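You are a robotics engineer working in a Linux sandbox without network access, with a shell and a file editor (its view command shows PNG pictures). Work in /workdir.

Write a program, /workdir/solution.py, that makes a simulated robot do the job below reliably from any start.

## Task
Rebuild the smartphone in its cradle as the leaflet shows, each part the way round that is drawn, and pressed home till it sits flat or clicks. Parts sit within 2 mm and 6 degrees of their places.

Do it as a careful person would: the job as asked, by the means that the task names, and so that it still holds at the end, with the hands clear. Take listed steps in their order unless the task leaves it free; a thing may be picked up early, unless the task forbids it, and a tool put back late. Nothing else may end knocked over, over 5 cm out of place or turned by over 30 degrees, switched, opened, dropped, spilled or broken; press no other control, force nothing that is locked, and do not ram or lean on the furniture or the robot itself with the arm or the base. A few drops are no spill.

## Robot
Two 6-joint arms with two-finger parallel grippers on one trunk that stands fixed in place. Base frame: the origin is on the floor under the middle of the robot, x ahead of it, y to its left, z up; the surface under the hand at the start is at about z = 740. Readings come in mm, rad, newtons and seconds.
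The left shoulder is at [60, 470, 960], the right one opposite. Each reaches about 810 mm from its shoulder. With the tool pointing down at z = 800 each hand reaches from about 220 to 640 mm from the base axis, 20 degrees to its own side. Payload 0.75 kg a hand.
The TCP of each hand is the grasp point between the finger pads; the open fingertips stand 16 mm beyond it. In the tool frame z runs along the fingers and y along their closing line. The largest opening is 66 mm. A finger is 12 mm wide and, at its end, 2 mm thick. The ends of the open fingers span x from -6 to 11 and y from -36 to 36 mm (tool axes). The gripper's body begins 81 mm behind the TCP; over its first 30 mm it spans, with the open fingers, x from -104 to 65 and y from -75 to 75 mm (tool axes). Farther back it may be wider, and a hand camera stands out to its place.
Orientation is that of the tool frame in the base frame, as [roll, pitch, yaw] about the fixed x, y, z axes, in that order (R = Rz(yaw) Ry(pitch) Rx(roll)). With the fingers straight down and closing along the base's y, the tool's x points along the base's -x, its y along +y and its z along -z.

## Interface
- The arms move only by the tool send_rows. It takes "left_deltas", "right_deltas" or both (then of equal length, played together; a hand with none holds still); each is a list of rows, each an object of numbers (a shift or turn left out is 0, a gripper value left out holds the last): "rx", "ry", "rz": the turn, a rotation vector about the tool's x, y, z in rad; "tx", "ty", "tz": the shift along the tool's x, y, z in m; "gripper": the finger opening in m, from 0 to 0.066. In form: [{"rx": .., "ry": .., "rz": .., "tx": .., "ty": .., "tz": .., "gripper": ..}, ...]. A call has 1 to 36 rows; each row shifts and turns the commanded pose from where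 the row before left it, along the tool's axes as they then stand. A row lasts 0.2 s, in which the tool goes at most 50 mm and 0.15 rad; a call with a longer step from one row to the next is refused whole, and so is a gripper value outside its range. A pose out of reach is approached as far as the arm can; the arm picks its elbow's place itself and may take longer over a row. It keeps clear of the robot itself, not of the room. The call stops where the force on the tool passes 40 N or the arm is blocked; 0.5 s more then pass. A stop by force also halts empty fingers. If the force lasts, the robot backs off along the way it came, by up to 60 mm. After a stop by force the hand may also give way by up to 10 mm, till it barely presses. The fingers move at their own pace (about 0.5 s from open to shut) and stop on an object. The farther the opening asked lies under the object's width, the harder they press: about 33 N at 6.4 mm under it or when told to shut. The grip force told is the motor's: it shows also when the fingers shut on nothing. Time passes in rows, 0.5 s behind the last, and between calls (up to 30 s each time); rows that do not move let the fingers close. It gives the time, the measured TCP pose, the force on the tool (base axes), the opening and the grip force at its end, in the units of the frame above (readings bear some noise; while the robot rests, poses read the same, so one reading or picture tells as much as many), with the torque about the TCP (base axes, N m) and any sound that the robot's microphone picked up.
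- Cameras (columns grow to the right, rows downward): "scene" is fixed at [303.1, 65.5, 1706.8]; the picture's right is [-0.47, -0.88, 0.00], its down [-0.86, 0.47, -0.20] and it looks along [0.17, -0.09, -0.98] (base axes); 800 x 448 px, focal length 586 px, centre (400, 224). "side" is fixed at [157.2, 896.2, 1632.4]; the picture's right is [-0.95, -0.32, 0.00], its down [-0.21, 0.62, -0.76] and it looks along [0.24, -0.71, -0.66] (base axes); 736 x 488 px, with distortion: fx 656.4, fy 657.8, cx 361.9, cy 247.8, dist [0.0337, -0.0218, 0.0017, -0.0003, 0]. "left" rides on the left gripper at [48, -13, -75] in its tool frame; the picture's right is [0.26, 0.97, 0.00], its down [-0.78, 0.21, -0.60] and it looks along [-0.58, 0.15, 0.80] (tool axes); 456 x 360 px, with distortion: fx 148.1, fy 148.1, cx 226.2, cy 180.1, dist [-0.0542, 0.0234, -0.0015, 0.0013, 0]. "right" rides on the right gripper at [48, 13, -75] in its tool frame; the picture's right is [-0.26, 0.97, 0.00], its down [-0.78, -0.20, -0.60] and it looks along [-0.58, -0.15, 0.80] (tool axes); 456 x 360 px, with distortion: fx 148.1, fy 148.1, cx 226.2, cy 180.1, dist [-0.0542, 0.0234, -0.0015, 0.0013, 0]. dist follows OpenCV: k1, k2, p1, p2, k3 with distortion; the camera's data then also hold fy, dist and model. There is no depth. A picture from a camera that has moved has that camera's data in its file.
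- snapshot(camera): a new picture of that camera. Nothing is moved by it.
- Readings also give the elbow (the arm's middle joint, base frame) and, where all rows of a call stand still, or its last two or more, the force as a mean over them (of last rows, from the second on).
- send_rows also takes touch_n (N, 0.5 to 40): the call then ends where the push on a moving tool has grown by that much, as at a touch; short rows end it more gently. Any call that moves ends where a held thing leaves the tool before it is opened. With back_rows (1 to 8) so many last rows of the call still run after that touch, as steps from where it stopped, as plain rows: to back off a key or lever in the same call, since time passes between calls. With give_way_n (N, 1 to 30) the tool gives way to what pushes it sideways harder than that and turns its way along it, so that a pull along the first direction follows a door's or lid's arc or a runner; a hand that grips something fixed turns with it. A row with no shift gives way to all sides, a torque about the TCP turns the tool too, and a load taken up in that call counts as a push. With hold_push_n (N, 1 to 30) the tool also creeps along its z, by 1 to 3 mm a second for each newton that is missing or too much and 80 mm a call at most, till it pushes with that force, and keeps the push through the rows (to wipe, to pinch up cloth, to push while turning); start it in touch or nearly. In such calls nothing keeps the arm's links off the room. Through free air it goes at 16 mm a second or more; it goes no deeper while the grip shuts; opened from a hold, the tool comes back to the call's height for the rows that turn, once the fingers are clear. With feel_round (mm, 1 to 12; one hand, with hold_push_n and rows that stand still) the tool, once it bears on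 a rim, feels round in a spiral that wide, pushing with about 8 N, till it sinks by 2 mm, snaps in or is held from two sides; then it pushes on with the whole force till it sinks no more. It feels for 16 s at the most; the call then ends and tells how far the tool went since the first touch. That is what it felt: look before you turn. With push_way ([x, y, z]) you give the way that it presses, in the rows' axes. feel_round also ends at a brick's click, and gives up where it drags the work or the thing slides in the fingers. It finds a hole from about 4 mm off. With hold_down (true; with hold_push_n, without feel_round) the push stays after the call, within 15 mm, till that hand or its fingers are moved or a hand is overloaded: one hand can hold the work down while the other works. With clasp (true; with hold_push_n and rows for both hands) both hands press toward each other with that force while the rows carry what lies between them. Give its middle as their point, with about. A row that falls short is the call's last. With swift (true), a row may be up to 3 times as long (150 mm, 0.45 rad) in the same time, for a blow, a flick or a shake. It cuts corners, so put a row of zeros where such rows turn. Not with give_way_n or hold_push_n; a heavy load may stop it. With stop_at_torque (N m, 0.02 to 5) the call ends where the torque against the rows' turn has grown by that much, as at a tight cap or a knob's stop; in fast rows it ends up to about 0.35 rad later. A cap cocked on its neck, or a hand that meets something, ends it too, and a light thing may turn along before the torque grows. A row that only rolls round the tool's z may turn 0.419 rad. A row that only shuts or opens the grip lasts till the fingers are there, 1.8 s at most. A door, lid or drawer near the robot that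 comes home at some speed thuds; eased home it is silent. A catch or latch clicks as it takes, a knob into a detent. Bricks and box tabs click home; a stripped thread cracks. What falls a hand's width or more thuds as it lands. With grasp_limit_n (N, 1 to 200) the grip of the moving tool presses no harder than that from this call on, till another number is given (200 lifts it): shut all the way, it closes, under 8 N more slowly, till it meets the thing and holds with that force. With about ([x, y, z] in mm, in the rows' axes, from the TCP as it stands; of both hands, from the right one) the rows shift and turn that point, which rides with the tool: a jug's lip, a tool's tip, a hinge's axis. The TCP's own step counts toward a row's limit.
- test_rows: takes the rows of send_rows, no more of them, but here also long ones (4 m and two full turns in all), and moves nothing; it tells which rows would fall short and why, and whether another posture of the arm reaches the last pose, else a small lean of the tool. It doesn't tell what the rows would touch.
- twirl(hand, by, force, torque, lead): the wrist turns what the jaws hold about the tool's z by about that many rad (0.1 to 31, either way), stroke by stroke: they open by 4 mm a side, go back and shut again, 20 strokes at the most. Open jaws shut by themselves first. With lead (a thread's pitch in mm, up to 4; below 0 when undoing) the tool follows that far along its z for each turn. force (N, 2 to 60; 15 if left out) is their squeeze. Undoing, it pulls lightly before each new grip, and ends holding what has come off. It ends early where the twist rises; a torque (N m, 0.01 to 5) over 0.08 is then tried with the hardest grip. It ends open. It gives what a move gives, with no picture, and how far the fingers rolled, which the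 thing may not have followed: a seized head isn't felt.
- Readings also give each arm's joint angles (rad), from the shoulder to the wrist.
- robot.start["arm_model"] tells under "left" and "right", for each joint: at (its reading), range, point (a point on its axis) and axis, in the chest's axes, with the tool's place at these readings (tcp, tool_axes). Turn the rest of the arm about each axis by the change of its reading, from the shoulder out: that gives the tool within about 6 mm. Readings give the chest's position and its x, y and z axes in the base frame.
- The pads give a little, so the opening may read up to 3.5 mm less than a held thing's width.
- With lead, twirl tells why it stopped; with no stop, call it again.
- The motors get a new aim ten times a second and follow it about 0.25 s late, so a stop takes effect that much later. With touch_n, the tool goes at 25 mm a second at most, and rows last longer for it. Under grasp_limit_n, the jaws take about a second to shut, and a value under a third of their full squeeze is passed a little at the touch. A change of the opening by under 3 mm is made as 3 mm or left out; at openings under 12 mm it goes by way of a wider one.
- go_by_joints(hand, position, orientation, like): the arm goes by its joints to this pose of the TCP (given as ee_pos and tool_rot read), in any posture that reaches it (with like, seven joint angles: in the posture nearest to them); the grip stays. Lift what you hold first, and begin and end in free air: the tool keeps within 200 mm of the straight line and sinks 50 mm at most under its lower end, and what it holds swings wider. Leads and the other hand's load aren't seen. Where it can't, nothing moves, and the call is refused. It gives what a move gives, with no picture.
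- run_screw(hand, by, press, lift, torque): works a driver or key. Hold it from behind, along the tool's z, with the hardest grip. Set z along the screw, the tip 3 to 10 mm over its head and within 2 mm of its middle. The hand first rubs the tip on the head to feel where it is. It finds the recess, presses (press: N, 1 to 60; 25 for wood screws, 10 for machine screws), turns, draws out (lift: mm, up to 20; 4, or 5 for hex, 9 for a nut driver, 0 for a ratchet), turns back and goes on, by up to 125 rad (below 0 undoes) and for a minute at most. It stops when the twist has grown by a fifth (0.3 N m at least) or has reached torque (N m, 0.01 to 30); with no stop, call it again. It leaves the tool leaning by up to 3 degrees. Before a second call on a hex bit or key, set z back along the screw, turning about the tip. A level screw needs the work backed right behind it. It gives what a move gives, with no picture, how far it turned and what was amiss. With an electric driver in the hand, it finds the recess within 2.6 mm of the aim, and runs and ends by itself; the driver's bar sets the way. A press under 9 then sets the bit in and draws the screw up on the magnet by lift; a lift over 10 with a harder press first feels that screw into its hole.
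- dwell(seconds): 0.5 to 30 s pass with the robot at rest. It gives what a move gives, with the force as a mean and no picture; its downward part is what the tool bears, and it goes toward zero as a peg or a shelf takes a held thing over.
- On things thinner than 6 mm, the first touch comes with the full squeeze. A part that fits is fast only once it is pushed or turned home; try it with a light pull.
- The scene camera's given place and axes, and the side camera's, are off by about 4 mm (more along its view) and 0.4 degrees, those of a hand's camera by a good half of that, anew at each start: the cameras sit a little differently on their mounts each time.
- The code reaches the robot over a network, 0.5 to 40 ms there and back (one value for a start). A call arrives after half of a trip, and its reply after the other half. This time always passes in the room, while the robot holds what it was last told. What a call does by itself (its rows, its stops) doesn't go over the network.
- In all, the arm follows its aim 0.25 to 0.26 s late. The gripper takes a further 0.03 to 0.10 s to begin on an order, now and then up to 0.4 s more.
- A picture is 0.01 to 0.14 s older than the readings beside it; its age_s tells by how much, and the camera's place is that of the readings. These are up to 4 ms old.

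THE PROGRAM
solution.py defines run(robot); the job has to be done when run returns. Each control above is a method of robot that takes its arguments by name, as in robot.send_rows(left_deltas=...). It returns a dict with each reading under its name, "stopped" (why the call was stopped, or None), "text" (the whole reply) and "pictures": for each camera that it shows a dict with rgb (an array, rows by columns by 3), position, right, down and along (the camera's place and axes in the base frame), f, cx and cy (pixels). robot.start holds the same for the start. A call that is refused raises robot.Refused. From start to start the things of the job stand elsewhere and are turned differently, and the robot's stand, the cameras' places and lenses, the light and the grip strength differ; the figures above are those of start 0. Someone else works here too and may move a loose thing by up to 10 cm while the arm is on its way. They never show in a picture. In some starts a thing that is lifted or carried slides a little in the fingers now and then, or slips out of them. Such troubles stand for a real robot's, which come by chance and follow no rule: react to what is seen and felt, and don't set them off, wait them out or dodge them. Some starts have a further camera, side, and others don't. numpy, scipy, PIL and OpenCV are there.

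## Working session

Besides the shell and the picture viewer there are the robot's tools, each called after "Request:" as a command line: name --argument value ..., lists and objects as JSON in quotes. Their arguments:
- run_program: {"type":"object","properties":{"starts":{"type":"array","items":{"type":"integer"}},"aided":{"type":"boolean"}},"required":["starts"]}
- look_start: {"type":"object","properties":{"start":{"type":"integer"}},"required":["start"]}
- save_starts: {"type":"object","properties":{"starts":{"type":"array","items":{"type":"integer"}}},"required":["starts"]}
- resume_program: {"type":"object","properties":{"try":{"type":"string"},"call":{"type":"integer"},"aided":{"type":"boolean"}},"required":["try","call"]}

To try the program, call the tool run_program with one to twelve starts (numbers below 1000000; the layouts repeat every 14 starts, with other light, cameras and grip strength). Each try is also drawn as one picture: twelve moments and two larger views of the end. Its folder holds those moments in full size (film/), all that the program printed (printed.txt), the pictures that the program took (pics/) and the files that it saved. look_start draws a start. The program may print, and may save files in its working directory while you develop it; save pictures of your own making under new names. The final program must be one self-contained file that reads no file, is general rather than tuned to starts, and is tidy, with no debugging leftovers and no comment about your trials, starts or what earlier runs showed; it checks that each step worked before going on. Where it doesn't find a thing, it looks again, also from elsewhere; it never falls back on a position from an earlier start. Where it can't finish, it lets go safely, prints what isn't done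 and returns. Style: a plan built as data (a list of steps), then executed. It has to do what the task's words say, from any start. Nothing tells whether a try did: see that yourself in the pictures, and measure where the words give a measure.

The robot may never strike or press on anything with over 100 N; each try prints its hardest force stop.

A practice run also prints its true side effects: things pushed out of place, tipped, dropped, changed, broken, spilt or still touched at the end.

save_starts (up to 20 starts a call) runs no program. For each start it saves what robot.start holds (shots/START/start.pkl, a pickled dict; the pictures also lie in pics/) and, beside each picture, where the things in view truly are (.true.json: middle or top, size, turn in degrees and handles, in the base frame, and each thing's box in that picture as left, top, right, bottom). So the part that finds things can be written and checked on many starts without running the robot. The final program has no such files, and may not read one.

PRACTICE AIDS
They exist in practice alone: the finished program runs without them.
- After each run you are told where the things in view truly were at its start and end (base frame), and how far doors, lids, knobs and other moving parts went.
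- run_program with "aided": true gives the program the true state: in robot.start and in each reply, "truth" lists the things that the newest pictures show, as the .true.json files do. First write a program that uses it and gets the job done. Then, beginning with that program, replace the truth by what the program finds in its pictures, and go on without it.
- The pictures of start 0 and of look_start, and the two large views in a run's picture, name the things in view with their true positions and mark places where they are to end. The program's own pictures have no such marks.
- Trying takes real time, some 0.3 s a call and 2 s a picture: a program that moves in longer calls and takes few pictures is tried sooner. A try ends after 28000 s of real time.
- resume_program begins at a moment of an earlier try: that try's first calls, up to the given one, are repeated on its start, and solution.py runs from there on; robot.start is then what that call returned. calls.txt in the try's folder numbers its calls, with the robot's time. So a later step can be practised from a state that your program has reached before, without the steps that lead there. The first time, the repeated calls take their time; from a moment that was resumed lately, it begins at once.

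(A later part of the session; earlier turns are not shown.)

```bash
cd /workdir && cat src/e_sight.py; cat src/z_debug.py; cat build.py; cat dev/edit.py dev/offline.py
```

```text
# ------------------------------------------------------------------------------------------------ sight

WORK_DEPTH = 690.


def tones(colours):
    """Colours in terms in which a change of the light is a mere shift."""
    bright = np.maximum(colours[..., :1], 0)
    return np.concatenate([.5 * np.log((bright + 30) / 200), 2 * colours[..., 1:] / (bright + 50)], -1)


class Sight:
    """Measures and finds things in the pictures of the hand cameras."""

    def __init__(self, robot, belief):
        self.robot, self.belief = robot, belief

    def bodies(self, names, seen_from=None):
        return [(SHAPES[name], self.belief.pose(name, seen_from)) for name in names]

    def others(self, but):
        return [name for name in self.belief.local if name in SHAPES and name not in but]

    def fingers(self, arm):
        return finger_shape(arm.opening), self.belief.pose(arm.tool, arm.camera)

    def picture(self, arm):
        taken = self.robot.snapshot(camera=arm.hand)['pictures'][arm.hand]
        log_picture(self, arm, taken)  #D
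        return Picture(taken, arm.blur)

    def match(self, arm, picture, name, without=()):
        """Fits a thing, with what lies on it, to a picture."""
        T, J = self.belief.locate(name, arm.camera)
        prior = J @ self.belief.cov @ J.T + np.diag(np.square(spread(.06, .1, .001, .001)))
        names = [] if name == arm.tool else self.belief.family(name, without)
        still = self.bodies(self.others(names), arm.camera) + [(TABLE, self.belief.pose(None, arm.camera))]
        moving, still = (self.bodies(names, arm.camera), still + [self.fingers(arm)]) if names else ([self.fingers(arm)], still)
        size = np.abs(moving[0][0].corners[:, :2]).max()
        doubt = np.sqrt(np.diag(prior) @ np.square([1, 1, .3, .3 * size, .3 * size, size])) * picture.focal[0] / np.linalg.norm(T[:3, 3])
        steps = (3, 1.7, 1, 1) if doubt > 2.5 else (1.7, 1, 1) if doubt > 1 else (1, 1)
        shift, information, template = align(picture, moving, still, T, prior, steps)
        return template, (J, prior, shift, information)

    def accept(self, arm, name, template, finding):
        likeness, support = template.likeness(), template.support()
        log_match(arm, name, template, finding, likeness, support)  #D
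        if likeness < .55 or support < .3:
            return False
        self.belief.learn(*finding)
        if likeness > .7:
            arm.blur = float(np.sqrt(np.clip(arm.blur ** 2 + template.softer, .3, 2.5)))
        return True

    def see(self, arm, picture, name, without=()):
        """Tells whether a thing shows where it is believed to be, and takes in its exact pose if so."""
        return self.accept(arm, name, *self.match(arm, picture, name, without))

    def relief(self, x, y, half, pitch, but):
        """A function that gives the height of the known things under points, for a square around (x, y)."""
        bodies = [(TABLE, np.eye(4))] + self.bodies(self.others(but))
        heights = from_above(bodies, x, y, half, pitch)[2]

        def height_under(points):
            cells = np.clip(np.round((np.asarray(points)[..., :2] - (x, y)) / pitch).astype(int) + len(heights) // 2, 0, len(heights) - 1)
            return heights[cells[..., 1], cells[..., 0]]
        return height_under

    def candidates(self, arm, picture, name, centre, radius, yaws, count):
        """Level poses around centre at which the picture is more like the thing's top view than like the known things."""
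        family = self.belief.family(name)
        bodies, camera = self.bodies(family, name), self.belief.pose(arm.camera)
        corners = np.vstack([apply(T, shape.corners) for shape, T in bodies])
        half, plane = np.hypot(*corners[:, :2].T).max() + 1, centre[2] + .6 * corners[:, 2].max()
        pitch = max(half / 45, .8 * (camera[2, 3] - plane) / picture.focal[0])
        paints, known, _ = from_above([(TABLE, np.eye(4))] + self.bodies(self.others(family)), *centre[:2], radius + half, pitch)
        steps = (np.arange(len(known)) - len(known) // 2) * pitch
        x, y = np.meshgrid(steps + centre[0], steps + centre[1])
        points = apply(inv(camera), np.c_[x.ravel(), y.ravel(), np.full(x.size, plane)])
        colours, inside = picture.sample(points, 1)
        hidden = grow(raster([self.fingers(arm)], -2, -2, .02, 200, 200)[0] > 0, 2)
        cells = np.clip(np.round((points[:, :2] / np.maximum(points[:, 2:], 1) + 2) / .02), 0, 199).astype(int)
        inside = (inside & ~hidden[cells[:, 1], cells[:, 0]]).reshape(x.shape) & (paints != UNKNOWN)[known] & (x < WORK_DEPTH)
        image, behind = tones(colours).reshape(*x.shape, 3), tones(np.array([colour_of(paint) for paint in paints]))[known]
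        for limit in (.18, .12, .08):
            plain = inside & np.isin(paints, ('table', 'mat'))[known] & (np.linalg.norm((image - behind)[..., 1:], axis=2) < limit)
            image -= np.median((image - behind)[plain], axis=0) if plain.any() else 0

        def misfit(tone):
            return np.float32(np.minimum(np.square(image - tone).sum(2), .08) * inside)

        strange, found = misfit(behind), []
        gains = {paint: strange - misfit(tones(colour_of(paint))) for shape, _ in bodies for paint in set(shape.paints) & set(PAINTS)}
        for yaw in yaws:
            paints, pattern, _ = from_above([(shape, flat(yaw=yaw) @ T) for shape, T in bodies], 0, 0, half, pitch)
            score = sum(cv2.matchTemplate(gains[paint], np.float32(pattern == number), cv2.TM_CCORR)
                        for number, paint in enumerate(paints) if paint in gains) / (paints != UNKNOWN)[pattern].sum()
            for _ in range(count):
                _, best, _, at = cv2.minMaxLoc(score)
                found.append((best, *(centre[:2] + (np.array(at) - len(score) // 2) * pitch), yaw))
                cv2.circle(score, at, 6, -9, -1)
        kept = []
        for score, x, y, yaw in sorted(found, reverse=True):
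            if score > .002 and all(np.hypot(x - a, y - b) > 5 * pitch or np.cos(yaw - c) < .9 for a, b, c in kept):
                kept.append((x, y, yaw))
                if len(kept) <= count: note('     rough %.3f' % score, np.round([x, y, np.degrees(yaw)]), level=3)  #D
        return [flat(x, y, centre[2], yaw) for x, y, yaw in kept[:count]]

    def search(self, arm, picture, name, centre, radius, yaws, sigma):
        """Looks for a thing around a point; takes in the best match, or else leaves the belief as it is."""
        belief, loose = self.belief, name in PARTS
        before = dict(belief.local), dict(belief.parent), belief.cov.copy()
        poses = self.candidates(arm, picture, name, np.array(centre, float), radius, yaws, 4)
        if loose:
            poses = self.resting(arm, name, poses, centre, radius)
        results = []
        for pose in poses:
            belief.put(name, None, pose, sigma)
            template, finding = self.match(arm, picture, name)
            results.append((template.likeness() + template.support(), pose, template, finding))
            note('   candidate', name, pose[:3, 3], np.degrees(yaw_of(pose)).round(), '%.2f %.2f' % (template.likeness(), template.support()), level=2)  #D
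            if results[-1][0] > 1.4:
                break
        if results:
            _, pose, template, finding = max(results, key=lambda result: result[0])
            belief.put(name, None, pose, sigma)
            if template.support() > .42 and self.accept(arm, name, template, finding):
                return True
        belief.local, belief.parent, belief.cov = before
        return False

    def resting(self, arm, name, poses, centre, radius):
        """Moves poses along the line of sight onto what lies under them, and leaves out those that other parts take up."""
        (length, width, height), eye = PARTS[name].size, self.belief.pose(arm.camera)[:3, 3]
        height_under = self.relief(*centre[:2], radius + 100, 2, self.belief.family(name))
        kept = []
        for pose in poses:
            z = np.median(height_under(apply(pose, at_height(np.vstack([rect(length * s, width * s) for s in (.1, .3, .5)]), 0))))
            x, y, _ = eye + (pose[:3, 3] - eye) * (eye[2] - z - .6 * height) / (eye[2] - pose[2, 3] - .6 * height)
            taken = [other for other in self.others([name, FRAME, 'main board']) if other in PARTS
                     and np.hypot(*(self.belief.pose(other)[:2, 3] - (x, y))) < 7]
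            if z > TABLE_Z - 5 and not taken:
                kept.append(flat(x, y, z, yaw_of(pose)))
        return kept
# ---- development harness
import traceback, io
LOG, PANELS, VERBOSE, TRACE = [], [], 1, open('trace.txt', 'w') if os.path.basename(os.getcwd()) not in ('workdir', 'src') else io.StringIO()
def note(*a, level=1):
    print(*a, file=TRACE, flush=True)
    if level <= VERBOSE: print(*a)
def log_picture(sight, arm, taken):
    b = sight.belief
    LOG.append(dict(tag=str(arm.time), cam=arm.hand, pic=taken, read=arm.reply, opening=arm.opening, blur=arm.blur, parents=dict(b.parent),
                    poses={n: b.pose(n, arm.camera) for n in b.local}, world=b.pose(arm.camera)))
    note(f'  picture {len(LOG) - 1} t={arm.time}', level=2)
def panel(tpl, scale):
    if tpl.empty: return np.zeros((20, 60, 3), np.uint8)
    B = np.linalg.inv(RGB_TO_YCC).T; h, w = tpl.size
    x, y = np.meshgrid(tpl.low[0] + tpl.pitch * np.arange(w), tpl.low[1] + tpl.pitch * np.arange(h))
    raw = tpl.picture.sample(np.c_[x.ravel(), y.ravel(), np.ones(h * w)] * 100, 1)[0].reshape(h, w, 3) @ B
    mod = tpl.palette[tpl.label] @ B; mod[tpl.at] = tpl.model @ B
    return np.hstack([cv2.resize(np.clip(a, 0, 255).astype(np.uint8)[::-1, ::-1, ::-1], None, fx=scale, fy=scale, interpolation=cv2.INTER_CUBIC) for a in (raw, mod)])
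def log_match(arm, name, tpl, finding, likeness, support):
    import dbg
    J, prior, shift, information = finding
    note(f'   see {arm.hand[0]} {name:15s} like {likeness:.2f} sup {support:.2f} shift', shift[:3], (shift[3:] * 1e3).round(), 'chi %.1f' % np.sqrt(shift @ np.linalg.solve(prior, shift)), 'blur %.2f' % arm.blur,
         level=1 if likeness < .6 or support < .35 else 2)
    if name in PARTS and (max(tpl.size) < 130 or name in ('back cover',) or likeness < .6) or likeness < .6:
        PANELS.append(dbg.label(panel(tpl, 1 if max(tpl.size) > 130 else 2), f'{len(LOG) - 1} {name[:6]} {likeness:.2f} {support:.2f}'))
class Counted:
    def __init__(self, robot, count=0): self._robot, self.count, self.start, self.Refused, self.truth = robot, count, robot.start, robot.Refused, None
    def __getattr__(self, name):
        def call(**k):
            self.count += 1
            r = getattr(self._robot, name)(**k)
            if r.get('truth'): self.truth = r['truth']
            return r
        return call
def checkpoint(job, tag):
    robot = job.robot
    state = dict(belief=vars(job.belief), arms=[{k: v for k, v in vars(a).items() if k not in ('robot', 'belief')} for a in job.arms],
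                 job={k: v for k, v in vars(job).items() if k not in ('robot', 'belief', 'arms', 'sight')}, count=robot.count)
    pickle.dump(state, open(f'ck_{robot.count}.pkl', 'wb'))
    told = ''
    for t in robot.truth or []:
        if t['name'].replace('flat ', '').startswith(tag.partition(' ')[2]): told = f"truth {t['centre']} yaw {t['yaw']} tilt {t['tilt']} {t['foot_top_z']}"
    note('CK', robot.count, tag, 't=%.0f' % max(a.time for a in job.arms), told, level=0 if not tag.startswith('held') else 1)
    if tag == STOP: raise KeyboardInterrupt
def restore(robot, path):
    state = pickle.load(open(path, 'rb'))
    job = Job.__new__(Job); job.robot = Counted(robot, state['count']); job.belief = Belief(); vars(job.belief).update(state['belief']); vars(job).update(state['job'])
    job.arms = []
    for d in state['arms']:
        a = Arm.__new__(Arm); vars(a).update(d, robot=job.robot, belief=job.belief); job.arms.append(a)
    job.sight = Sight(job.robot, job.belief)
    return job
def experiment(job):
    for job.step in range(getattr(job, 'step', 0), len(PLAN)):
        action, *names = PLAN[job.step]
        if action is Job.survey and 'module mat' in job.belief.local: continue
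        action(job, *names)
        if action is Job.survey:
            for n in ('cradle', *MATS, 'back cover'): note(n, untwist(job.belief.pose(n)) * (1, 1, 1, 57.3, 57.3, 57.3), level=1)
            checkpoint(job, 'survey')
    job.withdraw()
    note('FINISHED', level=-1)
RESUME = STOP = None
def run(robot):
    import dbg
    t0 = time.process_time()
    job = restore(robot, RESUME) if RESUME else Job(Counted(robot))
    try: experiment(job)
    except KeyboardInterrupt: pass
    except Exception: note(traceback.format_exc()[-700:], level=-1)
    finally:
        pickle.dump(LOG, open('log.pkl', 'wb'))
        for i in range(0, len(PANELS), 40): cv2.imwrite(f'fits{i // 40}.png', dbg.sheet(PANELS[i:i + 40]))
        note('END calls', job.robot.count, 'pictures', len(LOG), 'cpu %.0f' % (time.process_time() - t0), level=-1)
"""python3 build.py [debug] [resume=runs/X/ck_N.pkl] [stop='done battery'] [exp=file] [v=1] [out=solution.py]"""
import sys,glob,re
args=dict(a.partition('=')[::2] for a in sys.argv[1:])
files=sorted(glob.glob('/workdir/src/[a-y]_*.py'))
text='\n\n'.join(open(f).read() for f in files)
if 'debug' in args:
    text+='\n\n'+open('/workdir/src/z_debug.py').read()
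    if 'resume' in args: text+=f"\nRESUME={('/workdir/'+args['resume'])!r}\n"
    if 'stop' in args: text+=f"\nSTOP={args['stop']!r}\n"
    if 'v' in args: text+=f"\nVERBOSE={args['v']}\n"
    if 'exp' in args: text+='\n'+open(args['exp']).read()
else:
    text=''.join(l for l in text.splitlines(True) if not l.rstrip().endswith('#D'))
    text=re.sub(r'\n\n\n(?=    )','\n\n',text)
open(args.get('out','/workdir/solution.py'),'w').write(text)
compile(text,'solution','exec')
def sub(path, old, new):
    path = '/workdir/src/' + path
    s = open(path).read()
    assert s.count(old) == 1, (path, old, s.count(old))
    open(path, 'w').write(s.replace(old, new))
def between(path, first, last, new):
    path = '/workdir/src/' + path
    s = open(path).read()
    a = s.index(first); b = s.index(last, a) if last else len(s)
    open(path, 'w').write(s[:a] + new + s[b:])
import sys,os,subprocess
subprocess.run('python3 /workdir/build.py debug out=/workdir/tmp/sol.py v=0',shell=True,check=True)
sys.path.insert(0,'/workdir/tmp')
import sol; from sol import *
class FakeArm:
    def __init__(s,l): s.hand=l['cam']; s.tool=s.hand+' tool'; s.camera=s.hand+' camera'; s.opening=l['opening']; s.blur=l['blur']
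def scene(l,drop=(),cam=spread(.5,.5,.003,.003)):
    b=Belief(); arm=FakeArm(l)
    b.put(arm.camera,None,l['world'],cam); b.put(arm.tool,arm.camera,l['poses'][arm.tool],spread(.01,.01,1e-4,1e-4))
    for n,T in l['poses'].items():
        if n in SHAPES and n not in drop:
            p=l['parents'][n]; p=p if p in SHAPES or p==arm.tool else None
            b.put(n,p,inv(l['poses'][p])@T if p else l['world']@T,spread(.3,.2,.003,.003))
    return Sight(None,b),arm,Picture(l['pic'],arm.blur)
```

```bash
cd /workdir && sed -n 1,260p src/f_job.py
```

```text
# ------------------------------------------------------------------------------------------------ the job

LEANS = {36: .5, 28: 0, 20: 1, 10: 4}
CEILING, THIN, RELAY_COST = 785., 2.9, 6.
PARKING = {hand: flat(370, 340 * side, 900) @ leaning(0, .35) for hand, side in SIDE.items()}
FINGER_POINTS = np.array([(x + k * grown_x, y + k * grown_y, 16.6 - k * 31.6)
                          for k in (0, .05, .1, .16, .23, .3, .4, .6, 1)
                          for x, grown_x in ((-2.5, -7), (3.5, 0), (9.5, 6.3)) for y, grown_y in ((0, 2.8), (2, 11))])

# pose: the tool in the part's axes.  across: how wide the part is between the fingers.
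Grip = namedtuple('Grip', 'pose across cost')
# spot: where the part is set down on the way, or None if it goes to its seat, with this tilt.
Leg = namedtuple('Leg', 'cost arm grip spot tilt')


class Unfinished(Exception):
    pass


def seat_of(name):
    return flat(*PARTS[name].seat)


def outline_of(name):
    return at_height(rect(*PARTS[name].size[:2]), 0)


def grips_for(name, lowest_bite):
    (length, width, height), bite = PARTS[name].size, max(PARTS[name].bite, lowest_bite)
    for quarter, (lean, cost) in product(range(4), LEANS.items()):
        across = length if quarter % 2 else width
        if across <= 60:
            yield Grip(leaning(quarter * np.pi / 2, np.radians(lean), bite), across, cost + 8 * (height < THIN and across < width))


def leading_corner(name, side):
    return np.array([-1, side, 0]) * PARTS[name].size / 2


def entering(name, side, tilt):
    """The part's pose from its seat as it enters: the corner toward the arm goes first."""
    part, corner = PARTS[name], leading_corner(name, side)
    pitch, roll = np.maximum(tilt, np.divide(part.entry.rise, part.size[:2]))
    R = turn([-side * roll, -pitch, 0])
    return pose_of(R, corner - R @ corner - np.sign(corner) * (*part.entry.inset, 0) + (0, 0, max(part.entry.hover, 0)))


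def intrusion(T, opening, height_under):
    """How deep the fingers or the hand would reach into things at this pose."""
    fingers = apply(T, np.vstack([(FINGER_POINTS + (0, opening / 2, 0)) * (1, side, 1) for side in (-1, 1)]))
    hand = apply(T, HAND_OUTLINE[:-2])
    return max((height_under(fingers) - fingers[:, 2]).max(), (np.maximum(height_under(hand), TABLE_Z + 20) + 6 - hand[:, 2]).max(), 0)


class Job:
    def __init__(self, robot):
        self.robot, self.belief = robot, Belief()
        self.arms = [Arm(robot, self.belief, hand) for hand in SIDE]
        self.sight = Sight(robot, self.belief)
        self.home, self.pressed, self.setbacks, self.out = set(), set(), Counter(), set(SIDE)

    # ---------------------------------------------------------------- getting about

    def held_by(self, arm):
        return [name for name in PARTS if self.belief.parent.get(name) == arm.tool]

    def park(self, arm):
        if arm.hand in self.out:
            arm.send(arm.through(arm.way_to(PARKING[arm.hand], CEILING + 25)))
            self.out.remove(arm.hand)

    def go(self, arm, T, **options):
        """Brings a hand over the work to a pose, once the other one is out of the way."""
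        self.park(self.arms[arm is self.arms[0]])
        self.out.add(arm.hand)
        load = [apply(self.belief.local[name], outline_of(name)) for name in self.held_by(arm)]
        far = np.hypot(*(apply(T, TIP) - arm.tip())[:2]) > 25 or np.abs(arm.angles_for(T) - arm.angles).max() > .3
        arm.run_in(T, way=arm.way_to(raised(T, 8), CEILING, load) if far else [], **options)

    def look_from(self, arm, x, y, z):
        views = [flat(x, y, z) @ leaning(heading * SIDE[arm.hand], lean) for lean in (.6, .4) for heading in (0, -.3, -.6, -1.2, .5)]
        self.go(arm, next((T for T in views if arm.reaches(T)), views[2]), opening=66)
        return self.sight.picture(arm)

    def nearer_arm(self, y):
        """The arm for work at this y; near the middle, the one that is out already."""
        return max(self.arms, key=lambda arm: y * SIDE[arm.hand] + 50 * (arm.hand in self.out))

    # ---------------------------------------------------------------- finding things

    def survey(self):
        """Measures the fingers in the hand cameras, and finds the cradle, the mats and the back cover."""
        left, right = self.arms
        for arm in self.arms:
            picture = Picture(self.robot.start['pictures'][arm.hand])
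            picture.image[..., 1:] = 0
            self.belief.learn(*self.sight.match(arm, picture, arm.tool)[1])
        self.find_fixture(left, 'cradle', 540, 20)
        self.find_fixture(left, 'wide mat', 500, 220)
        self.belief.put('back cover', None, flat(500, 230, TABLE_Z), spread(50, 5, .1, 1))
        self.find('back cover')
        self.find_fixture(right, 'module mat', 500, -180)

    def find_fixture(self, arm, name, x, y):
        sigma, level = spread(10, .2, .001, .1), TABLE_Z + MAT_HEIGHT
        self.belief.put(name, None, flat(x, y, level), sigma)
        for part in PARTS:
            if PARTS[part].mat == name:
                self.belief.put(part, name, flat(*PARTS[part].stand, STAND_HEIGHT), spread(.5, .15, .004, .01))
        for dx, dy in ((-25, 0), (-60, 50), (-60, -50), (-100, 0)):
            picture = self.look_from(arm, x + dx, y + dy + 40 * SIDE[arm.hand] * (name == 'cradle'), 870)
            if self.sight.search(arm, picture, name, (x, y, level), 140, np.radians(np.arange(-32, 33, 4)), sigma):
                self.sight.see(arm, picture, name)
                self.sight.see(arm, picture, arm.tool)
                return
        raise Unfinished(f'the {name} was not found')

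    def find(self, name):
        """Looks for a part around where it was last believed to be, then further and further off."""
        part, last = PARTS[name], self.belief.pose(name)
        large = max(part.size) > 100
        (x, y), z, step = last[:2, 3], *((870, 130) if large else (805, 80))
        yaws = yaw_of(last) + np.radians(np.arange(-part.period / 2, part.period / 2, 7.5 if max(part.size) > 50 else 15))
        places = {(np.clip(x + i * step, 400, 560), np.clip(y + j * step, -380, 420)) for i, j in product(range(-1, 2), range(-2, 3))}
        for px, py in sorted(places, key=lambda place: np.hypot((4 if large else 1) * (place[0] - x), place[1] - y)):
            arm = self.nearer_arm(py)
            picture = self.look_from(arm, px - 15, py, z)
            self.take_bearings(arm, picture, [name])
            if self.sight.search(arm, picture, name, (px, py, TABLE_Z + 4 + 8 * (not large)), 1.5 * step, yaws, spread(4, 2.5, .05, .15)):
                note('FOUND', name, untwist(self.belief.pose(name)) * (1, 1, 1, 57.3, 57.3, 57.3), level=0)  #D
                return
        raise Unfinished(f'the {name} was not found')

    def take_bearings(self, arm, picture, doubtful):
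        """Measures the nearest of the large things, and the phone if it is near, which tells where the camera is."""
        def distance(name):
            return np.linalg.norm(self.belief.pose(name)[:3, 3] - arm.tip())

        self.sight.see(arm, picture, min((name for name in ('cradle', *MATS) if name in self.belief.local), key=distance), doubtful)
        for host in (FRAME, 'main board'):
            if host in self.home and host not in doubtful and distance(host) < 130:
                if host == FRAME or any(PARTS[name].host == host for name in doubtful):
                    self.sight.see(arm, picture, host, doubtful)

    def measure(self, arm, picture, name):
        """Tells whether a part shows at or near the pose at which it is believed to be."""
        if self.sight.see(arm, picture, name):
            return True
        self.belief.loosen(name, spread(3, 1.5, .1, .15))
        return self.sight.see(arm, picture, name)

    def check(self, arm, name):
        picture = self.sight.picture(arm)
        self.take_bearings(arm, picture, [name])
        seen = self.measure(arm, picture, name)
        note('   OFFSET', name, self.offset(name) * (1, 1, 1, 1e3, 1e3, 1e3), level=1 if np.abs(self.offset(name)).max() < 10 else 3)  #D
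        return seen

    def inspect(self, *names):
        """Measures parts in the phone from above and from two sides, and looks for those that aren't there."""
        x, y, _ = np.mean([self.place_of(name)[:3, 3] for name in names], 0)
        arm, sightings = self.nearer_arm(y), Counter()
        for name in names:
            self.belief.put(name, PARTS[name].host, seat_of(name), spread(1.5, 1, .06, .06 if max(PARTS[name].size) < 100 else .02))
        for dx, dy in ((-8, 0), (-75, -10), (-45, 70)):
            picture = self.look_from(arm, x + dx, y + dy * SIDE[arm.hand], 795)
            self.take_bearings(arm, picture, names)
            sightings.update(name for name in names if self.measure(arm, picture, name))
        for name in names:
            note('  INSPECT', name, sightings[name], self.offset(name) * (1, 1, 1, 1e3, 1e3, 1e3), 'misfit', np.array(self.misfit(name)), level=0)  #D
            if sightings[name] < 2:
                self.find(name)

    def place_of(self, name):
        return self.belief.pose(PARTS[name].host) @ seat_of(name)

    def offset(self, name):
        return untwist(inv(self.place_of(name)) @ self.belief.pose(name))

    def misfit(self, name):
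        """How far the part's corners are aside of their places, and above them, at the most."""
        moved = apply(twist(self.offset(name)), outline_of(name)) - outline_of(name)
        return np.hypot(*moved[:, :2].T).max(), moved[:, 2].max()

    # ---------------------------------------------------------------- choosing how to carry

    def surroundings(self, name, pose):
        return self.sight.relief(*pose[:2, 3], 180, .6, self.belief.family(name))

    def ways_in(self, name, grips):
        """For each arm and grip, the least tilt at which it can bring the part to its seat."""
        place = self.place_of(name)
        height_under = self.surroundings(name, place)
        for arm, grip in product(self.arms, grips):
            across_x = abs(grip.pose[0, 1]) > .7
            for degrees in range(0, 27, 2):
                tilt = np.radians([degrees, 0] if across_x else [0, degrees])
                T = place @ entering(name, SIDE[arm.hand], tilt) @ grip.pose
                if arm.works_at(T):
                    cost = grip.cost + .04 * degrees ** 2 + 2 * intrusion(T, grip.across + 2, height_under) + 3 * (not arm.reaches(T, .06))
                    yield Leg(cost + self.setbacks[name, arm.hand, grip.across], arm, grip, None, tilt)
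                    break

    def next_leg(self, name):
        """The best way to take a part to its seat, or else to a free spot from which another grip can take it on."""
        here = self.belief.pose(name)
        height_under = self.surroundings(name, here)

        def pick_cost(arm, grip):
            T = here @ grip.pose
            return 2 * intrusion(T, min(grip.across + 4, 66), height_under) if arm.works_at(T, .015) else np.inf

        def by_cost(legs):
            return sorted((leg for leg in legs if leg.cost < np.inf), key=lambda leg: leg.cost)

        overhanging = self.belief.parent[name] in (PARTS[name].mat or FRAME, FRAME)
        grips = list(grips_for(name, -np.inf if overhanging else .1))
        legs = by_cost(leg._replace(cost=leg.cost + pick_cost(leg.arm, leg.grip)) for leg in self.ways_in(name, grips))
        picks = by_cost(Leg(grip.cost + pick_cost(arm, grip) + self.setbacks[name, arm.hand, grip.across] + RELAY_COST, arm, grip, None, None)
                        for arm, grip in product(self.arms, grips))
        onward = by_cost(self.ways_in(name, list(grips_for(name, .1))))
        for awkwardness, spot in self.free_spots(name) if picks and onward else ():
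            if legs and legs[0].cost < picks[0].cost + onward[0].cost + awkwardness + .5:
                break
            first, second = (next((leg for leg in options[:12] if leg.arm.works_at(spot @ leg.grip.pose, .08)), None)
                             for options in (picks, onward))
            if first:
                rest = second.cost if second else 50 + 30 * awkwardness
                legs = by_cost(legs + [first._replace(cost=first.cost + awkwardness + rest, spot=spot)])
        if not legs:
            raise Unfinished(f'the {name} is out of reach')
        return legs[0]

    def free_spots(self, name):
        """Poses on the table between the arms with room for the part and the fingers, the least awkward first."""
        length, width, _ = PARTS[name].size
        height_under = self.sight.relief(430, 0, 280, 2, self.belief.family(name))
        grid = np.array([(x, y, 0) for x, y in product(np.linspace(-.5, .5, 31), repeat=2)])
        room = grid * (length + (14 if length > 60 else 36), width + 30, 0)
        places = product(range(360, 441, 20), range(-160, 161, 20), np.radians(np.arange(-120, 121, 15)))
        for awkwardness, x, y, yaw in sorted((np.hypot(x - 400, y) / 200 + abs(yaw) / 2, x, y, yaw) for x, y, yaw in places):
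            if height_under(apply(flat(x, y, 0, yaw), room)).max() < TABLE_Z + 1:
                yield awkwardness, flat(x, y, TABLE_Z, yaw)

    # ---------------------------------------------------------------- carrying

    def pick(self, arm, name, grip):
        """Takes a part; tells whether it is in the hand."""
        belief, height = self.belief, PARTS[name].size[2]
        planned = belief.pose(name)
        height_under, clear = self.surroundings(name, planned), height - min(PARTS[name].bite, 0)
        openings = np.minimum(grip.across + np.array([12, 8, 6, 4]), 66)
        opening = min(openings, key=lambda o: round(intrusion(planned @ grip.pose, o + 2, height_under)))
        self.go(arm, raised(planned @ grip.pose, clear + 22), opening=min(grip.across + 30, 66))
        for above in (clear + 5, None):
            if not self.check(arm, name):
                self.find(name)
                return False
            if np.abs(untwist(inv(planned) @ belief.pose(name)) / (8, 8, 8, .2, .2, .2)).max() > 1:
                return False
```

```bash
cd /workdir && sed -n 260,490p src/f_job.py
```

```text
                return False
            if above:
                arm.settle(raised(belief.pose(name) @ grip.pose, above), 1.5, 1.5, tries=3)
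        arm.open(opening, rest=0)
        T = belief.pose(name) @ grip.pose
        arm.settle(raised(T, clear + 3), 1., 1.5, tries=4)
        if arm.settle(T, .9, .5, rise=clear + 3, tries=12):
            note('   at', apply(T, TIP) - arm.tip(), 'opening', opening)  #D
            arm.shut(16 if height < THIN else 30)
        note('   shut', apply(T, TIP) - arm.tip(), 'width', arm.opening, 'of', grip.across, level=1 if -1.6 < arm.opening - grip.across < .5 else 0)  #D
        if not -2.2 < arm.opening - grip.across < 1:
            self.setbacks[name, arm.hand, grip.across] += 1.5
            arm.open(opening)
            arm.rise(25, pace=.5)
            belief.loosen(name, spread(3, 1, .05, .15))
            return False
        belief.hand_over(name, arm.tool, spread(.7, .4, .03, .02))
        belief.local[name][1, 3] = 0
        self.home.discard(name)
        self.pressed.discard(name)
        arm.holding = arm.opening
        arm.rise(25, pace=.5)
        return True

    def let_go(self, arm, name, onto):
        """Opens as far as there is room, and rises clear of the part."""
        self.belief.hand_over(name, onto, spread(.5, .5, .03, .02))
        height_under = self.surroundings(name, self.belief.pose(name))
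        room = min((10, 7, 5, 3.5), key=lambda by: round(intrusion(raised(arm.pose(), .7), arm.opening + by + 1.5, height_under)))
        note('   room', room)  #D
        arm.open(arm.opening + room)
        arm.rise(16, pace=.5)

    def check_hold(self, arm, name):
        """Measures how the part sits between the fingers now."""
        self.belief.loosen(name, spread(.8, .8, .05, .05))
        return self.check(arm, name)

    def set_down(self, arm, name, spot=None):
        """Lays a part on the table, at a given spot or else at the first that the hand reaches."""
        def goal():
            T = spot @ inv(self.belief.local[name])
            return raised(T, max(spot[2, 3] - apply(T, FINGER_POINTS)[:, 2].min(), 0))

        if spot is None:
            spots = (spot for _, spot in self.free_spots(name) if arm.works_at(spot @ inv(self.belief.local[name])))
            spot = next(spots, self.belief.pose(name))
        self.go(arm, raised(goal(), 12))
        self.check_hold(arm, name)
        arm.run_in(raised(goal(), 4), learn=.7)
        arm.run_in(raised(goal(), -1), learn=0)
        self.let_go(arm, name, None)
        x, y, _ = self.belief.local[name][:3, 3]
        self.belief.put(name, None, flat(x, y, spot[2, 3], yaw_of(self.belief.local[name])), spread(2, .3, .003, .06))

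    def insert(self, arm, name, tilt):
        """Lowers a part corner first into its place, draws it up against the rim, and lets it go.

        A part that has turned too far in the fingers is laid on the table instead, and False is returned."""
        part, side, belief = PARTS[name], SIDE[arm.hand], self.belief
        entry, corner, pose = part.entry, leading_corner(name, side), entering(name, side, tilt)
        sink, held = min(entry.hover, 0), belief.local[name]

        def goal():
            return self.place_of(name) @ pose @ inv(belief.local[name])

        def stray():
            return apply(twist(self.offset(name)), corner) - corner

        for above in (18, 8):
            self.go(arm, raised(goal(), above))
            if not self.check_hold(arm, name) or not arm.reaches(goal(), -.02) or np.abs(untwist(inv(held) @ belief.local[name])[3:]).max() > .2:
                note('SHIFTED', name, untwist(inv(held) @ belief.local[name]), level=0)  #D
                self.set_down(arm, name)
                return False
        arm.settle(raised(goal(), 6), 1., 1.5, tries=3)
        for i in range(14):
            if sink:
                arm.run_in(raised(goal(), 4), rise=6, learn=.5)
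            arm.run_in(raised(goal(), sink), learn=0 if sink else .4)
            miss = stray() - (apply(pose, corner) - corner)
            note('   down', self.offset(name) * (1, 1, 1, 1e3, 1e3, 1e3), 'miss', miss, level=2)  #D
            if np.all(np.abs(miss) < (1 + .06 * i) * np.array([*entry.slack, 2 if sink else .8])):
                break
        note('   down', i, self.offset(name) * (1, 1, 1, 1e3, 1e3, 1e3), 'corner', stray())  #D
        toward = np.sign(corner) * np.sign((*entry.inset, 0))
        if toward.any():
            axes, start = self.place_of(name)[:3, :3], raised(arm.pose(), sink)
            path = [arm.angles_for(pose_of(None, axes @ (toward - stray()) * (share, share, 0)) @ start) for share in (.3, .7, 1)]
            push = arm.bracing(axes @ toward + (0, 0, sink))
            arm.send([aim + share * push for aim, share in zip(arm.through(path), (.5, .8, 1))], rest=2)
            note('   drag', self.offset(name) * (1, 1, 1, 1e3, 1e3, 1e3), 'corner', stray(), 'F', arm.force)  #D
            arm.send([arm.angles + arm.sag], rest=0)
            note('   ease', self.offset(name) * (1, 1, 1, 1e3, 1e3, 1e3), 'corner', stray(), 'F', arm.force)  #D
        self.let_go(arm, name, part.host)
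        self.jolted(part.host)
        return True

    def jolted(self, name):
        """Allows for the play that a part and those under it have in their places."""
        while name in PARTS:
            self.belief.loosen(name, spread(.2, 0, 0, .002))
            name = PARTS[name].host

    def carry(self, name):
        """Takes a part one leg further; tells whether it has been put into the phone."""
        leg = self.next_leg(name)
        note('LEG', name, leg.arm.hand, 'cost %.1f' % leg.cost, 'heading %.0f' % np.degrees(yaw_of(leg.grip.pose)), 'lean %.0f' % np.degrees(np.arcsin(leg.grip.pose[2, 0])), *(('tilt', np.degrees(leg.tilt)) if leg.spot is None else ('to', untwist(leg.spot)[[0, 1, 5]])), level=0)  #D
        try:
            if not self.pick(leg.arm, name, leg.grip):
                return False
            checkpoint(self, 'held ' + name)  #D
            if leg.spot is not None:
                self.set_down(leg.arm, name, leg.spot)
                return False
            self.setbacks[name, leg.arm.hand, leg.grip.across] += .5
            return self.insert(leg.arm, name, leg.tilt)
        except Dropped:
            checkpoint(self, 'dropped ' + name)  #D
            self.belief.hand_over(name, None, spread(20, 20, .3, .5))
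            leg.arm.rise(20)
            self.find(name)
            return False

    # ---------------------------------------------------------------- pressing

    def press(self, name):
        """Presses a part with the fingertips, spread if it is a wide one, harder and harder till it clicks."""
        part = PARTS[name]

        def touch(arm, lean):
            top = apply(self.belief.pose(name), (0, 0, part.size[2]))
            away = top - SHOULDER[arm.hand]
            return flat(*top) @ leaning(np.arctan2(away[1], away[0]) + .35 * SIDE[arm.hand], lean)

        arm, lean = min(product(self.arms, np.radians([30, 36, 42])),
                        key=lambda c: max(c[0].angles_for(touch(*c))[1], 1.02) + .1 * c[1] - .03 * (c[0].hand in self.out))
        T = touch(arm, lean)
        self.go(arm, raised(T, 10), opening=.4 * part.size[1] if part.size[1] > 50 else 0)
        arm.settle(raised(T, 2), .8, 1.2, rise=6, tries=4)
        arm.clicked = False
        arm.run_in(raised(T, -1), rise=6, learn=0)
        touching, down = arm.aim, arm.bracing(np.array([0, 0, -1.]))
        for force in (6, 11, 16, 22, 27) if part.clicks else (6, 10):
            ran = arm.send([touching + force * down], rest=2)
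            note(f'   push {force}', apply(T, TIP) - arm.tip(), 'F', arm.force, 'aim1 %.3f' % arm.aim[1], arm.clicked)  #D
            if arm.clicked or not ran:
                break
        if ran:
            arm.send([touching], rest=0)
        arm.rise(16, pace=.5)
        note('  PRESSED', name, force, arm.clicked, level=0)  #D
        self.jolted(part.host)
        self.pressed.add(name)

    # ---------------------------------------------------------------- steps

    def fit(self, name):
        """Carries and presses a part till the pictures show it home."""
        clicks, presses = PARTS[name].clicks, 0
        for _ in range(14):
            aside, above = self.misfit(name)
            if aside < 1.2 and above < (2 if name == FRAME else 1.) and (name in self.pressed or not clicks):
                self.home.add(name)
                return
            if aside < (1.6 if clicks else .8) and above < 3.5 and presses < 1 + clicks:
                self.press(name)
                self.inspect(name)
                presses += 1
            elif self.carry(name):
                self.inspect(name)
                checkpoint(self, 'placed ' + name)  #D
                presses = 0
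        self.home.discard(name)
        raise Unfinished(f'the {name} could not be fitted')

    def fit_row(self, *names):
        """Fits parts that lie side by side, the hardest to reach first, so that the hand needn't lean over a neighbour."""
        def distance(name):
            return min(np.linalg.norm(self.place_of(name)[:3, 3] - shoulder) for shoulder in SHOULDER.values())

        for name in sorted(names, key=distance, reverse=True):
            if name not in self.home:
                self.fit(name)
                checkpoint(self, 'done ' + name)  #D

    def confirm(self, *names):
        """Makes sure that parts which lie loose in their places have stayed there."""
        self.inspect(*names)
        for name in names:
            self.fit(name)

    def withdraw(self):
        """Puts down what a hand still holds, and takes both hands away."""
        for arm in self.arms:
            for name in self.held_by(arm):
                self.set_down(arm, name)
            self.park(arm)


PLAN = [
    (Job.survey,),
    (Job.fit_row, FRAME),
    (Job.fit_row, 'earpiece', 'wide camera', 'main camera'),
    (Job.confirm, 'earpiece'),
    (Job.fit_row, 'vibration unit', 'charging socket', 'loudspeaker'),
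    (Job.confirm, 'vibration unit', 'loudspeaker'),
    (Job.fit_row, 'main board'),
    (Job.fit_row, 'card reader', 'chip shield'),
    (Job.confirm, 'main board'),
    (Job.fit_row, 'battery'),
    (Job.confirm, 'vibration unit', 'loudspeaker'),
    (Job.fit_row, 'speaker cover', 'board cover'),
    (Job.confirm, 'earpiece', 'battery'),
    (Job.fit_row, 'back cover'),
]


def run(robot):
    job = Job(robot)
    try:
        for action, *names in PLAN:
            action(job, *names)
    except (Unfinished, robot.Refused) as trouble:
        print(f'Stopped: {trouble}. Not fitted:', ', '.join(name for name in PARTS if name not in job.home))
    job.withdraw()
```

```bash
cd /workdir && cat dev/geo.py; cat tmp/b1.py; cat tmp/sum.py tmp/ins.py; ls runs | tail -20
```

```text
from model import *; from dbg import *
np.set_printoptions(precision=2,suppress=True,linewidth=200)
def geofit(views,build,G,keys,iters=3,h=.2,sig=1.5,S=5,pose_sig=(10,10,10,.1,.1,.1),verbose=True,fixpose=False):
    """views: dict(pic, T (body pose in cam), still(list fn T->bodies))"""
    G0=dict(G); n=len(keys)
    for it in range(iters):
        if build: base=build(G); alt=[(build({**G,k:G[k]+h}),build({**G,k:G[k]-h})) for k in keys]
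        A=np.eye(n)/sig**2; b=-np.array([G[k]-G0[k] for k in keys])/sig**2; back=[]
        for v in views:
            if not build: base=v['build'](G); alt=[(v['build']({**G,k:G[k]+h}),v['build']({**G,k:G[k]-h})) for k in keys]
            pic,T=v['pic'],v['T']; still=v['still'](T); win=carry(T,v.get('win',base.v))
            tp=Template(pic,[(base,T)],still,1,win,S=S)
            if tp.empty: continue
            for j in range(4): tp.normal_equations(np.eye(4),T,1,8)
            use,t,U,V,gx,gy,r=tp.last; col=dict(zip(tp.kept,tp.colours))
            def img(s):
                hh,ww=tp.size; pt=tp.pitch
                face,near,drawn=raster([(s,T)]+still,*(tp.lo-pt*(S-1)/(2*S)),pt/S,ww*S,hh*S)
                lut=np.array([col.get(p,paint_colour(p) if p!='?' else np.zeros(3)) for p,_ in drawn],np.float32)
                m=smooth(cv2.resize(lut[face],(ww,hh),interpolation=cv2.INTER_AREA),pic.blur); m[...,1:]=smooth(m[...,1:],.9)
                return m[tp.at][use]
            Jg=np.stack([(img(a)-img(c))/(2*h) for a,c in alt],-1)
            Jp=-(gx[...,None]*U[:,None]+gy[...,None]*V[:,None])
            J=np.concatenate([Jg,Jp],-1).reshape(-1,n+6); W=np.repeat(t,3); rr=r.ravel()
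            noise=6*max(np.sum(W*rr*rr)/t.sum(),30); v['rms']=np.sqrt(np.mean(rr*rr))
            H=J.T@(W[:,None]*J)/noise; g=J.T@(W*rr)/noise
            ps=np.array(v.get('sig',pose_sig),float)
            P=np.diag(1/ps**2); g[n:]-=P@untwist(inv(v.get('T0',T))@T)
            Hi=np.linalg.inv(H[n:,n:]+P)
            A+=H[:n,:n]-H[:n,n:]@Hi@H[n:,:n]; b+=g[:n]-H[:n,n:]@Hi@g[n:]
            back.append((v,Hi,H[n:,:n],g[n:])); v['tpl']=tp
        d=np.linalg.solve(A,b)*1.2
        for k,x in zip(keys,d): G[k]=round(G[k]+x,3)
        for v,Hi,Hc,g in back: v['T']=v['T']@twist(Hi@(g*1.2-Hc@d))
        if verbose: print(it,'rms',np.array([v['rms'] for v in views]),'maxd',abs(d).max())
    sd=np.sqrt(np.diag(np.linalg.inv(A)))
    print(', '.join(f"{k}={G[k]:.2f}±{s:.2f}" for k,s in zip(keys,sd)))
    return G
import sys; sys.path.insert(0,'/workdir/dev')
from offline import *
L=pickle.load(open('runs/028_start14/log.pkl','rb'))
def free(l,name,without=(),prior=spread(1,1,.02,.02)):
    s,arm,pic=scene(l); b=s.belief
    names=b.family(name,without); T=b.pose(name,arm.camera)
    still=s.bodies(s.others(names),arm.camera)+[(TABLE,b.pose(None,arm.camera)),s.fingers(arm)]
    sh,info,tpl=align(pic,s.bodies(names,arm.camera),still,T,np.diag(prior**2),(1,1,1))
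    return T@twist(sh),np.sqrt(np.diag(np.linalg.inv(info))),tpl
n=0
for i,l in enumerate(L):
    if l['parents'].get(FRAME)=='cradle' and i<40:
        C,sc,_=free(l,'cradle',[FRAME]); F,sf,_=free(l,FRAME); k=(1,1,1,1e3,1e3,1e3)
        print(i,inv(l['poses']['cradle'])[:3,3].round(),'cradle',(untwist(inv(l['poses']['cradle'])@C)*k).round(1),'rel',(untwist(inv(C@seat_of(FRAME))@F)*k).round(1),(sc*k).round(1)[2:5],(sf*k).round(1)[2:5])
import sys,re
# compact story of a run: one line per part
for run in sys.argv[1:]:
    print('==',run); line=''
    for l in open(f'/workdir/runs/{run}/trace.txt'):
        w=l.split()
        if l.startswith('LEG'):
            m=re.match(r'LEG (.*) (left|right) cost (\S+) heading (\S+) lean (\S+) (to|tilt) \[(.*)\]',l)
            if not line: line=m[1][:9]+':'
            line+=f" {m[2][0]}{m[4]}/{m[5]}"+('>' if m[6]=='to' else 't%d'%max(map(float,m[7].split())))
        elif 'INSPECT' in l:
            m=re.search(r'INSPECT (.*) (\d) \[(.*)\] misfit \[(.*)\]',l); a,b=map(float,m[4].split())
            if not line: line='  ?'
            line+=(f" {m[1][:3]}" if line.startswith('  ?') else '')+f" ({a:.1f},{b:.1f})"+('' if m[2]=='3' else 's'+m[2])
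        elif 'PRESSED' in l: line+=f" P{w[-2]}{'+' if w[-1]=='True' else '-'}"
        elif l.startswith('CK') and ' placed ' in l and 'truth' in l:
            m=re.search(r'yaw (\S+) tilt (\d+)',l)
            if abs(float(m[1])+90)>4 or int(m[2])>0: line+=f"[y{float(m[1])+90:.0f} t{m[2]}]"
        elif l.startswith('CK') and ' done ' in l: print(line,'@'+w[1]); line=''
        elif l.startswith('CK') and ' dropped ' in l: line+=' DROP@'+w[1]
        elif l.startswith('FOUND') and line: line+=' found'
        elif l.startswith('SHIFTED'): line+=' SHIFT'
        elif l.startswith('NEWS') and 'snap' not in l and 'so far' not in l[:40]: line+=' <'+re.sub(r"NEWS \S+ \[.|(left|right) hand|in row \d+",'',l)[:34].strip()+'>'
        elif l.startswith('   shut'):
            d=float(w[-3])-float(w[-1])
            if not -2.2<d<1: line+=f' MISS{d:.0f}'
        elif l.startswith(('FINISHED','END')): line+=' '+l.strip()
        if line.startswith('  ?') and l.startswith('LEG'): pass
    print(line)
import sys,re
import numpy as np
def vec(l,i=0): return np.array(re.findall(r'\[([^\]]*)\]',l)[i].split(),float)
f=lambda v,d=1:' '.join(f'{x:5.{d}f}' for x in v)
for run in sys.argv[1:]:
    cur={}
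    for l in open(f'/workdir/runs/{run}/trace.txt'):
        if l.startswith('LEG'):
            m=re.match(r'LEG (.*) (left|right) cost (\S+) heading (\S+) lean (\S+) (to|tilt) \[(.*)\]',l); cur=dict(n=m[1][:6],g=f'{m[2][0]}{m[4]}/{m[5]}',s=1 if m[2]=='left' else -1)
        elif re.match(r'   down \d',l): cur['down']=vec(l,1); cur['t']=vec(l)[3:]
        elif l.startswith('   drag'): cur['drag']=vec(l,1); cur['dt']=vec(l)[3:]
        elif l.startswith('   ease'): cur['ease']=vec(l,1)
        elif l.startswith('   room'): cur['room']=l.split()[1]
        elif 'INSPECT' in l and 'ease' in cur:
            o=vec(l); m=vec(l,1); k=np.array([1,-cur['s'],1])
            print(f"{'BAD' if m[0]>1.15 else '   '} {run[-2:]} {cur['n']:6s} {cur['g']:7s} down {f(cur['down']*k)} | drag {f(cur['drag']*k)} | ease {f(cur['ease']*k)} | r{cur['room']:3s} end {f(o[:3]*k)} yaw {o[5]*.0573:.0f}"); cur={}
021_start18
021_start19
021_start3
021_start5
021_start9
022_start12
022_start19
022_start3
022_start9
023_start14
024_start14
025_start14
026_start14
027_start14
028_start14
029_start14
030_start16
030_start18
030_start23
030_start31
```

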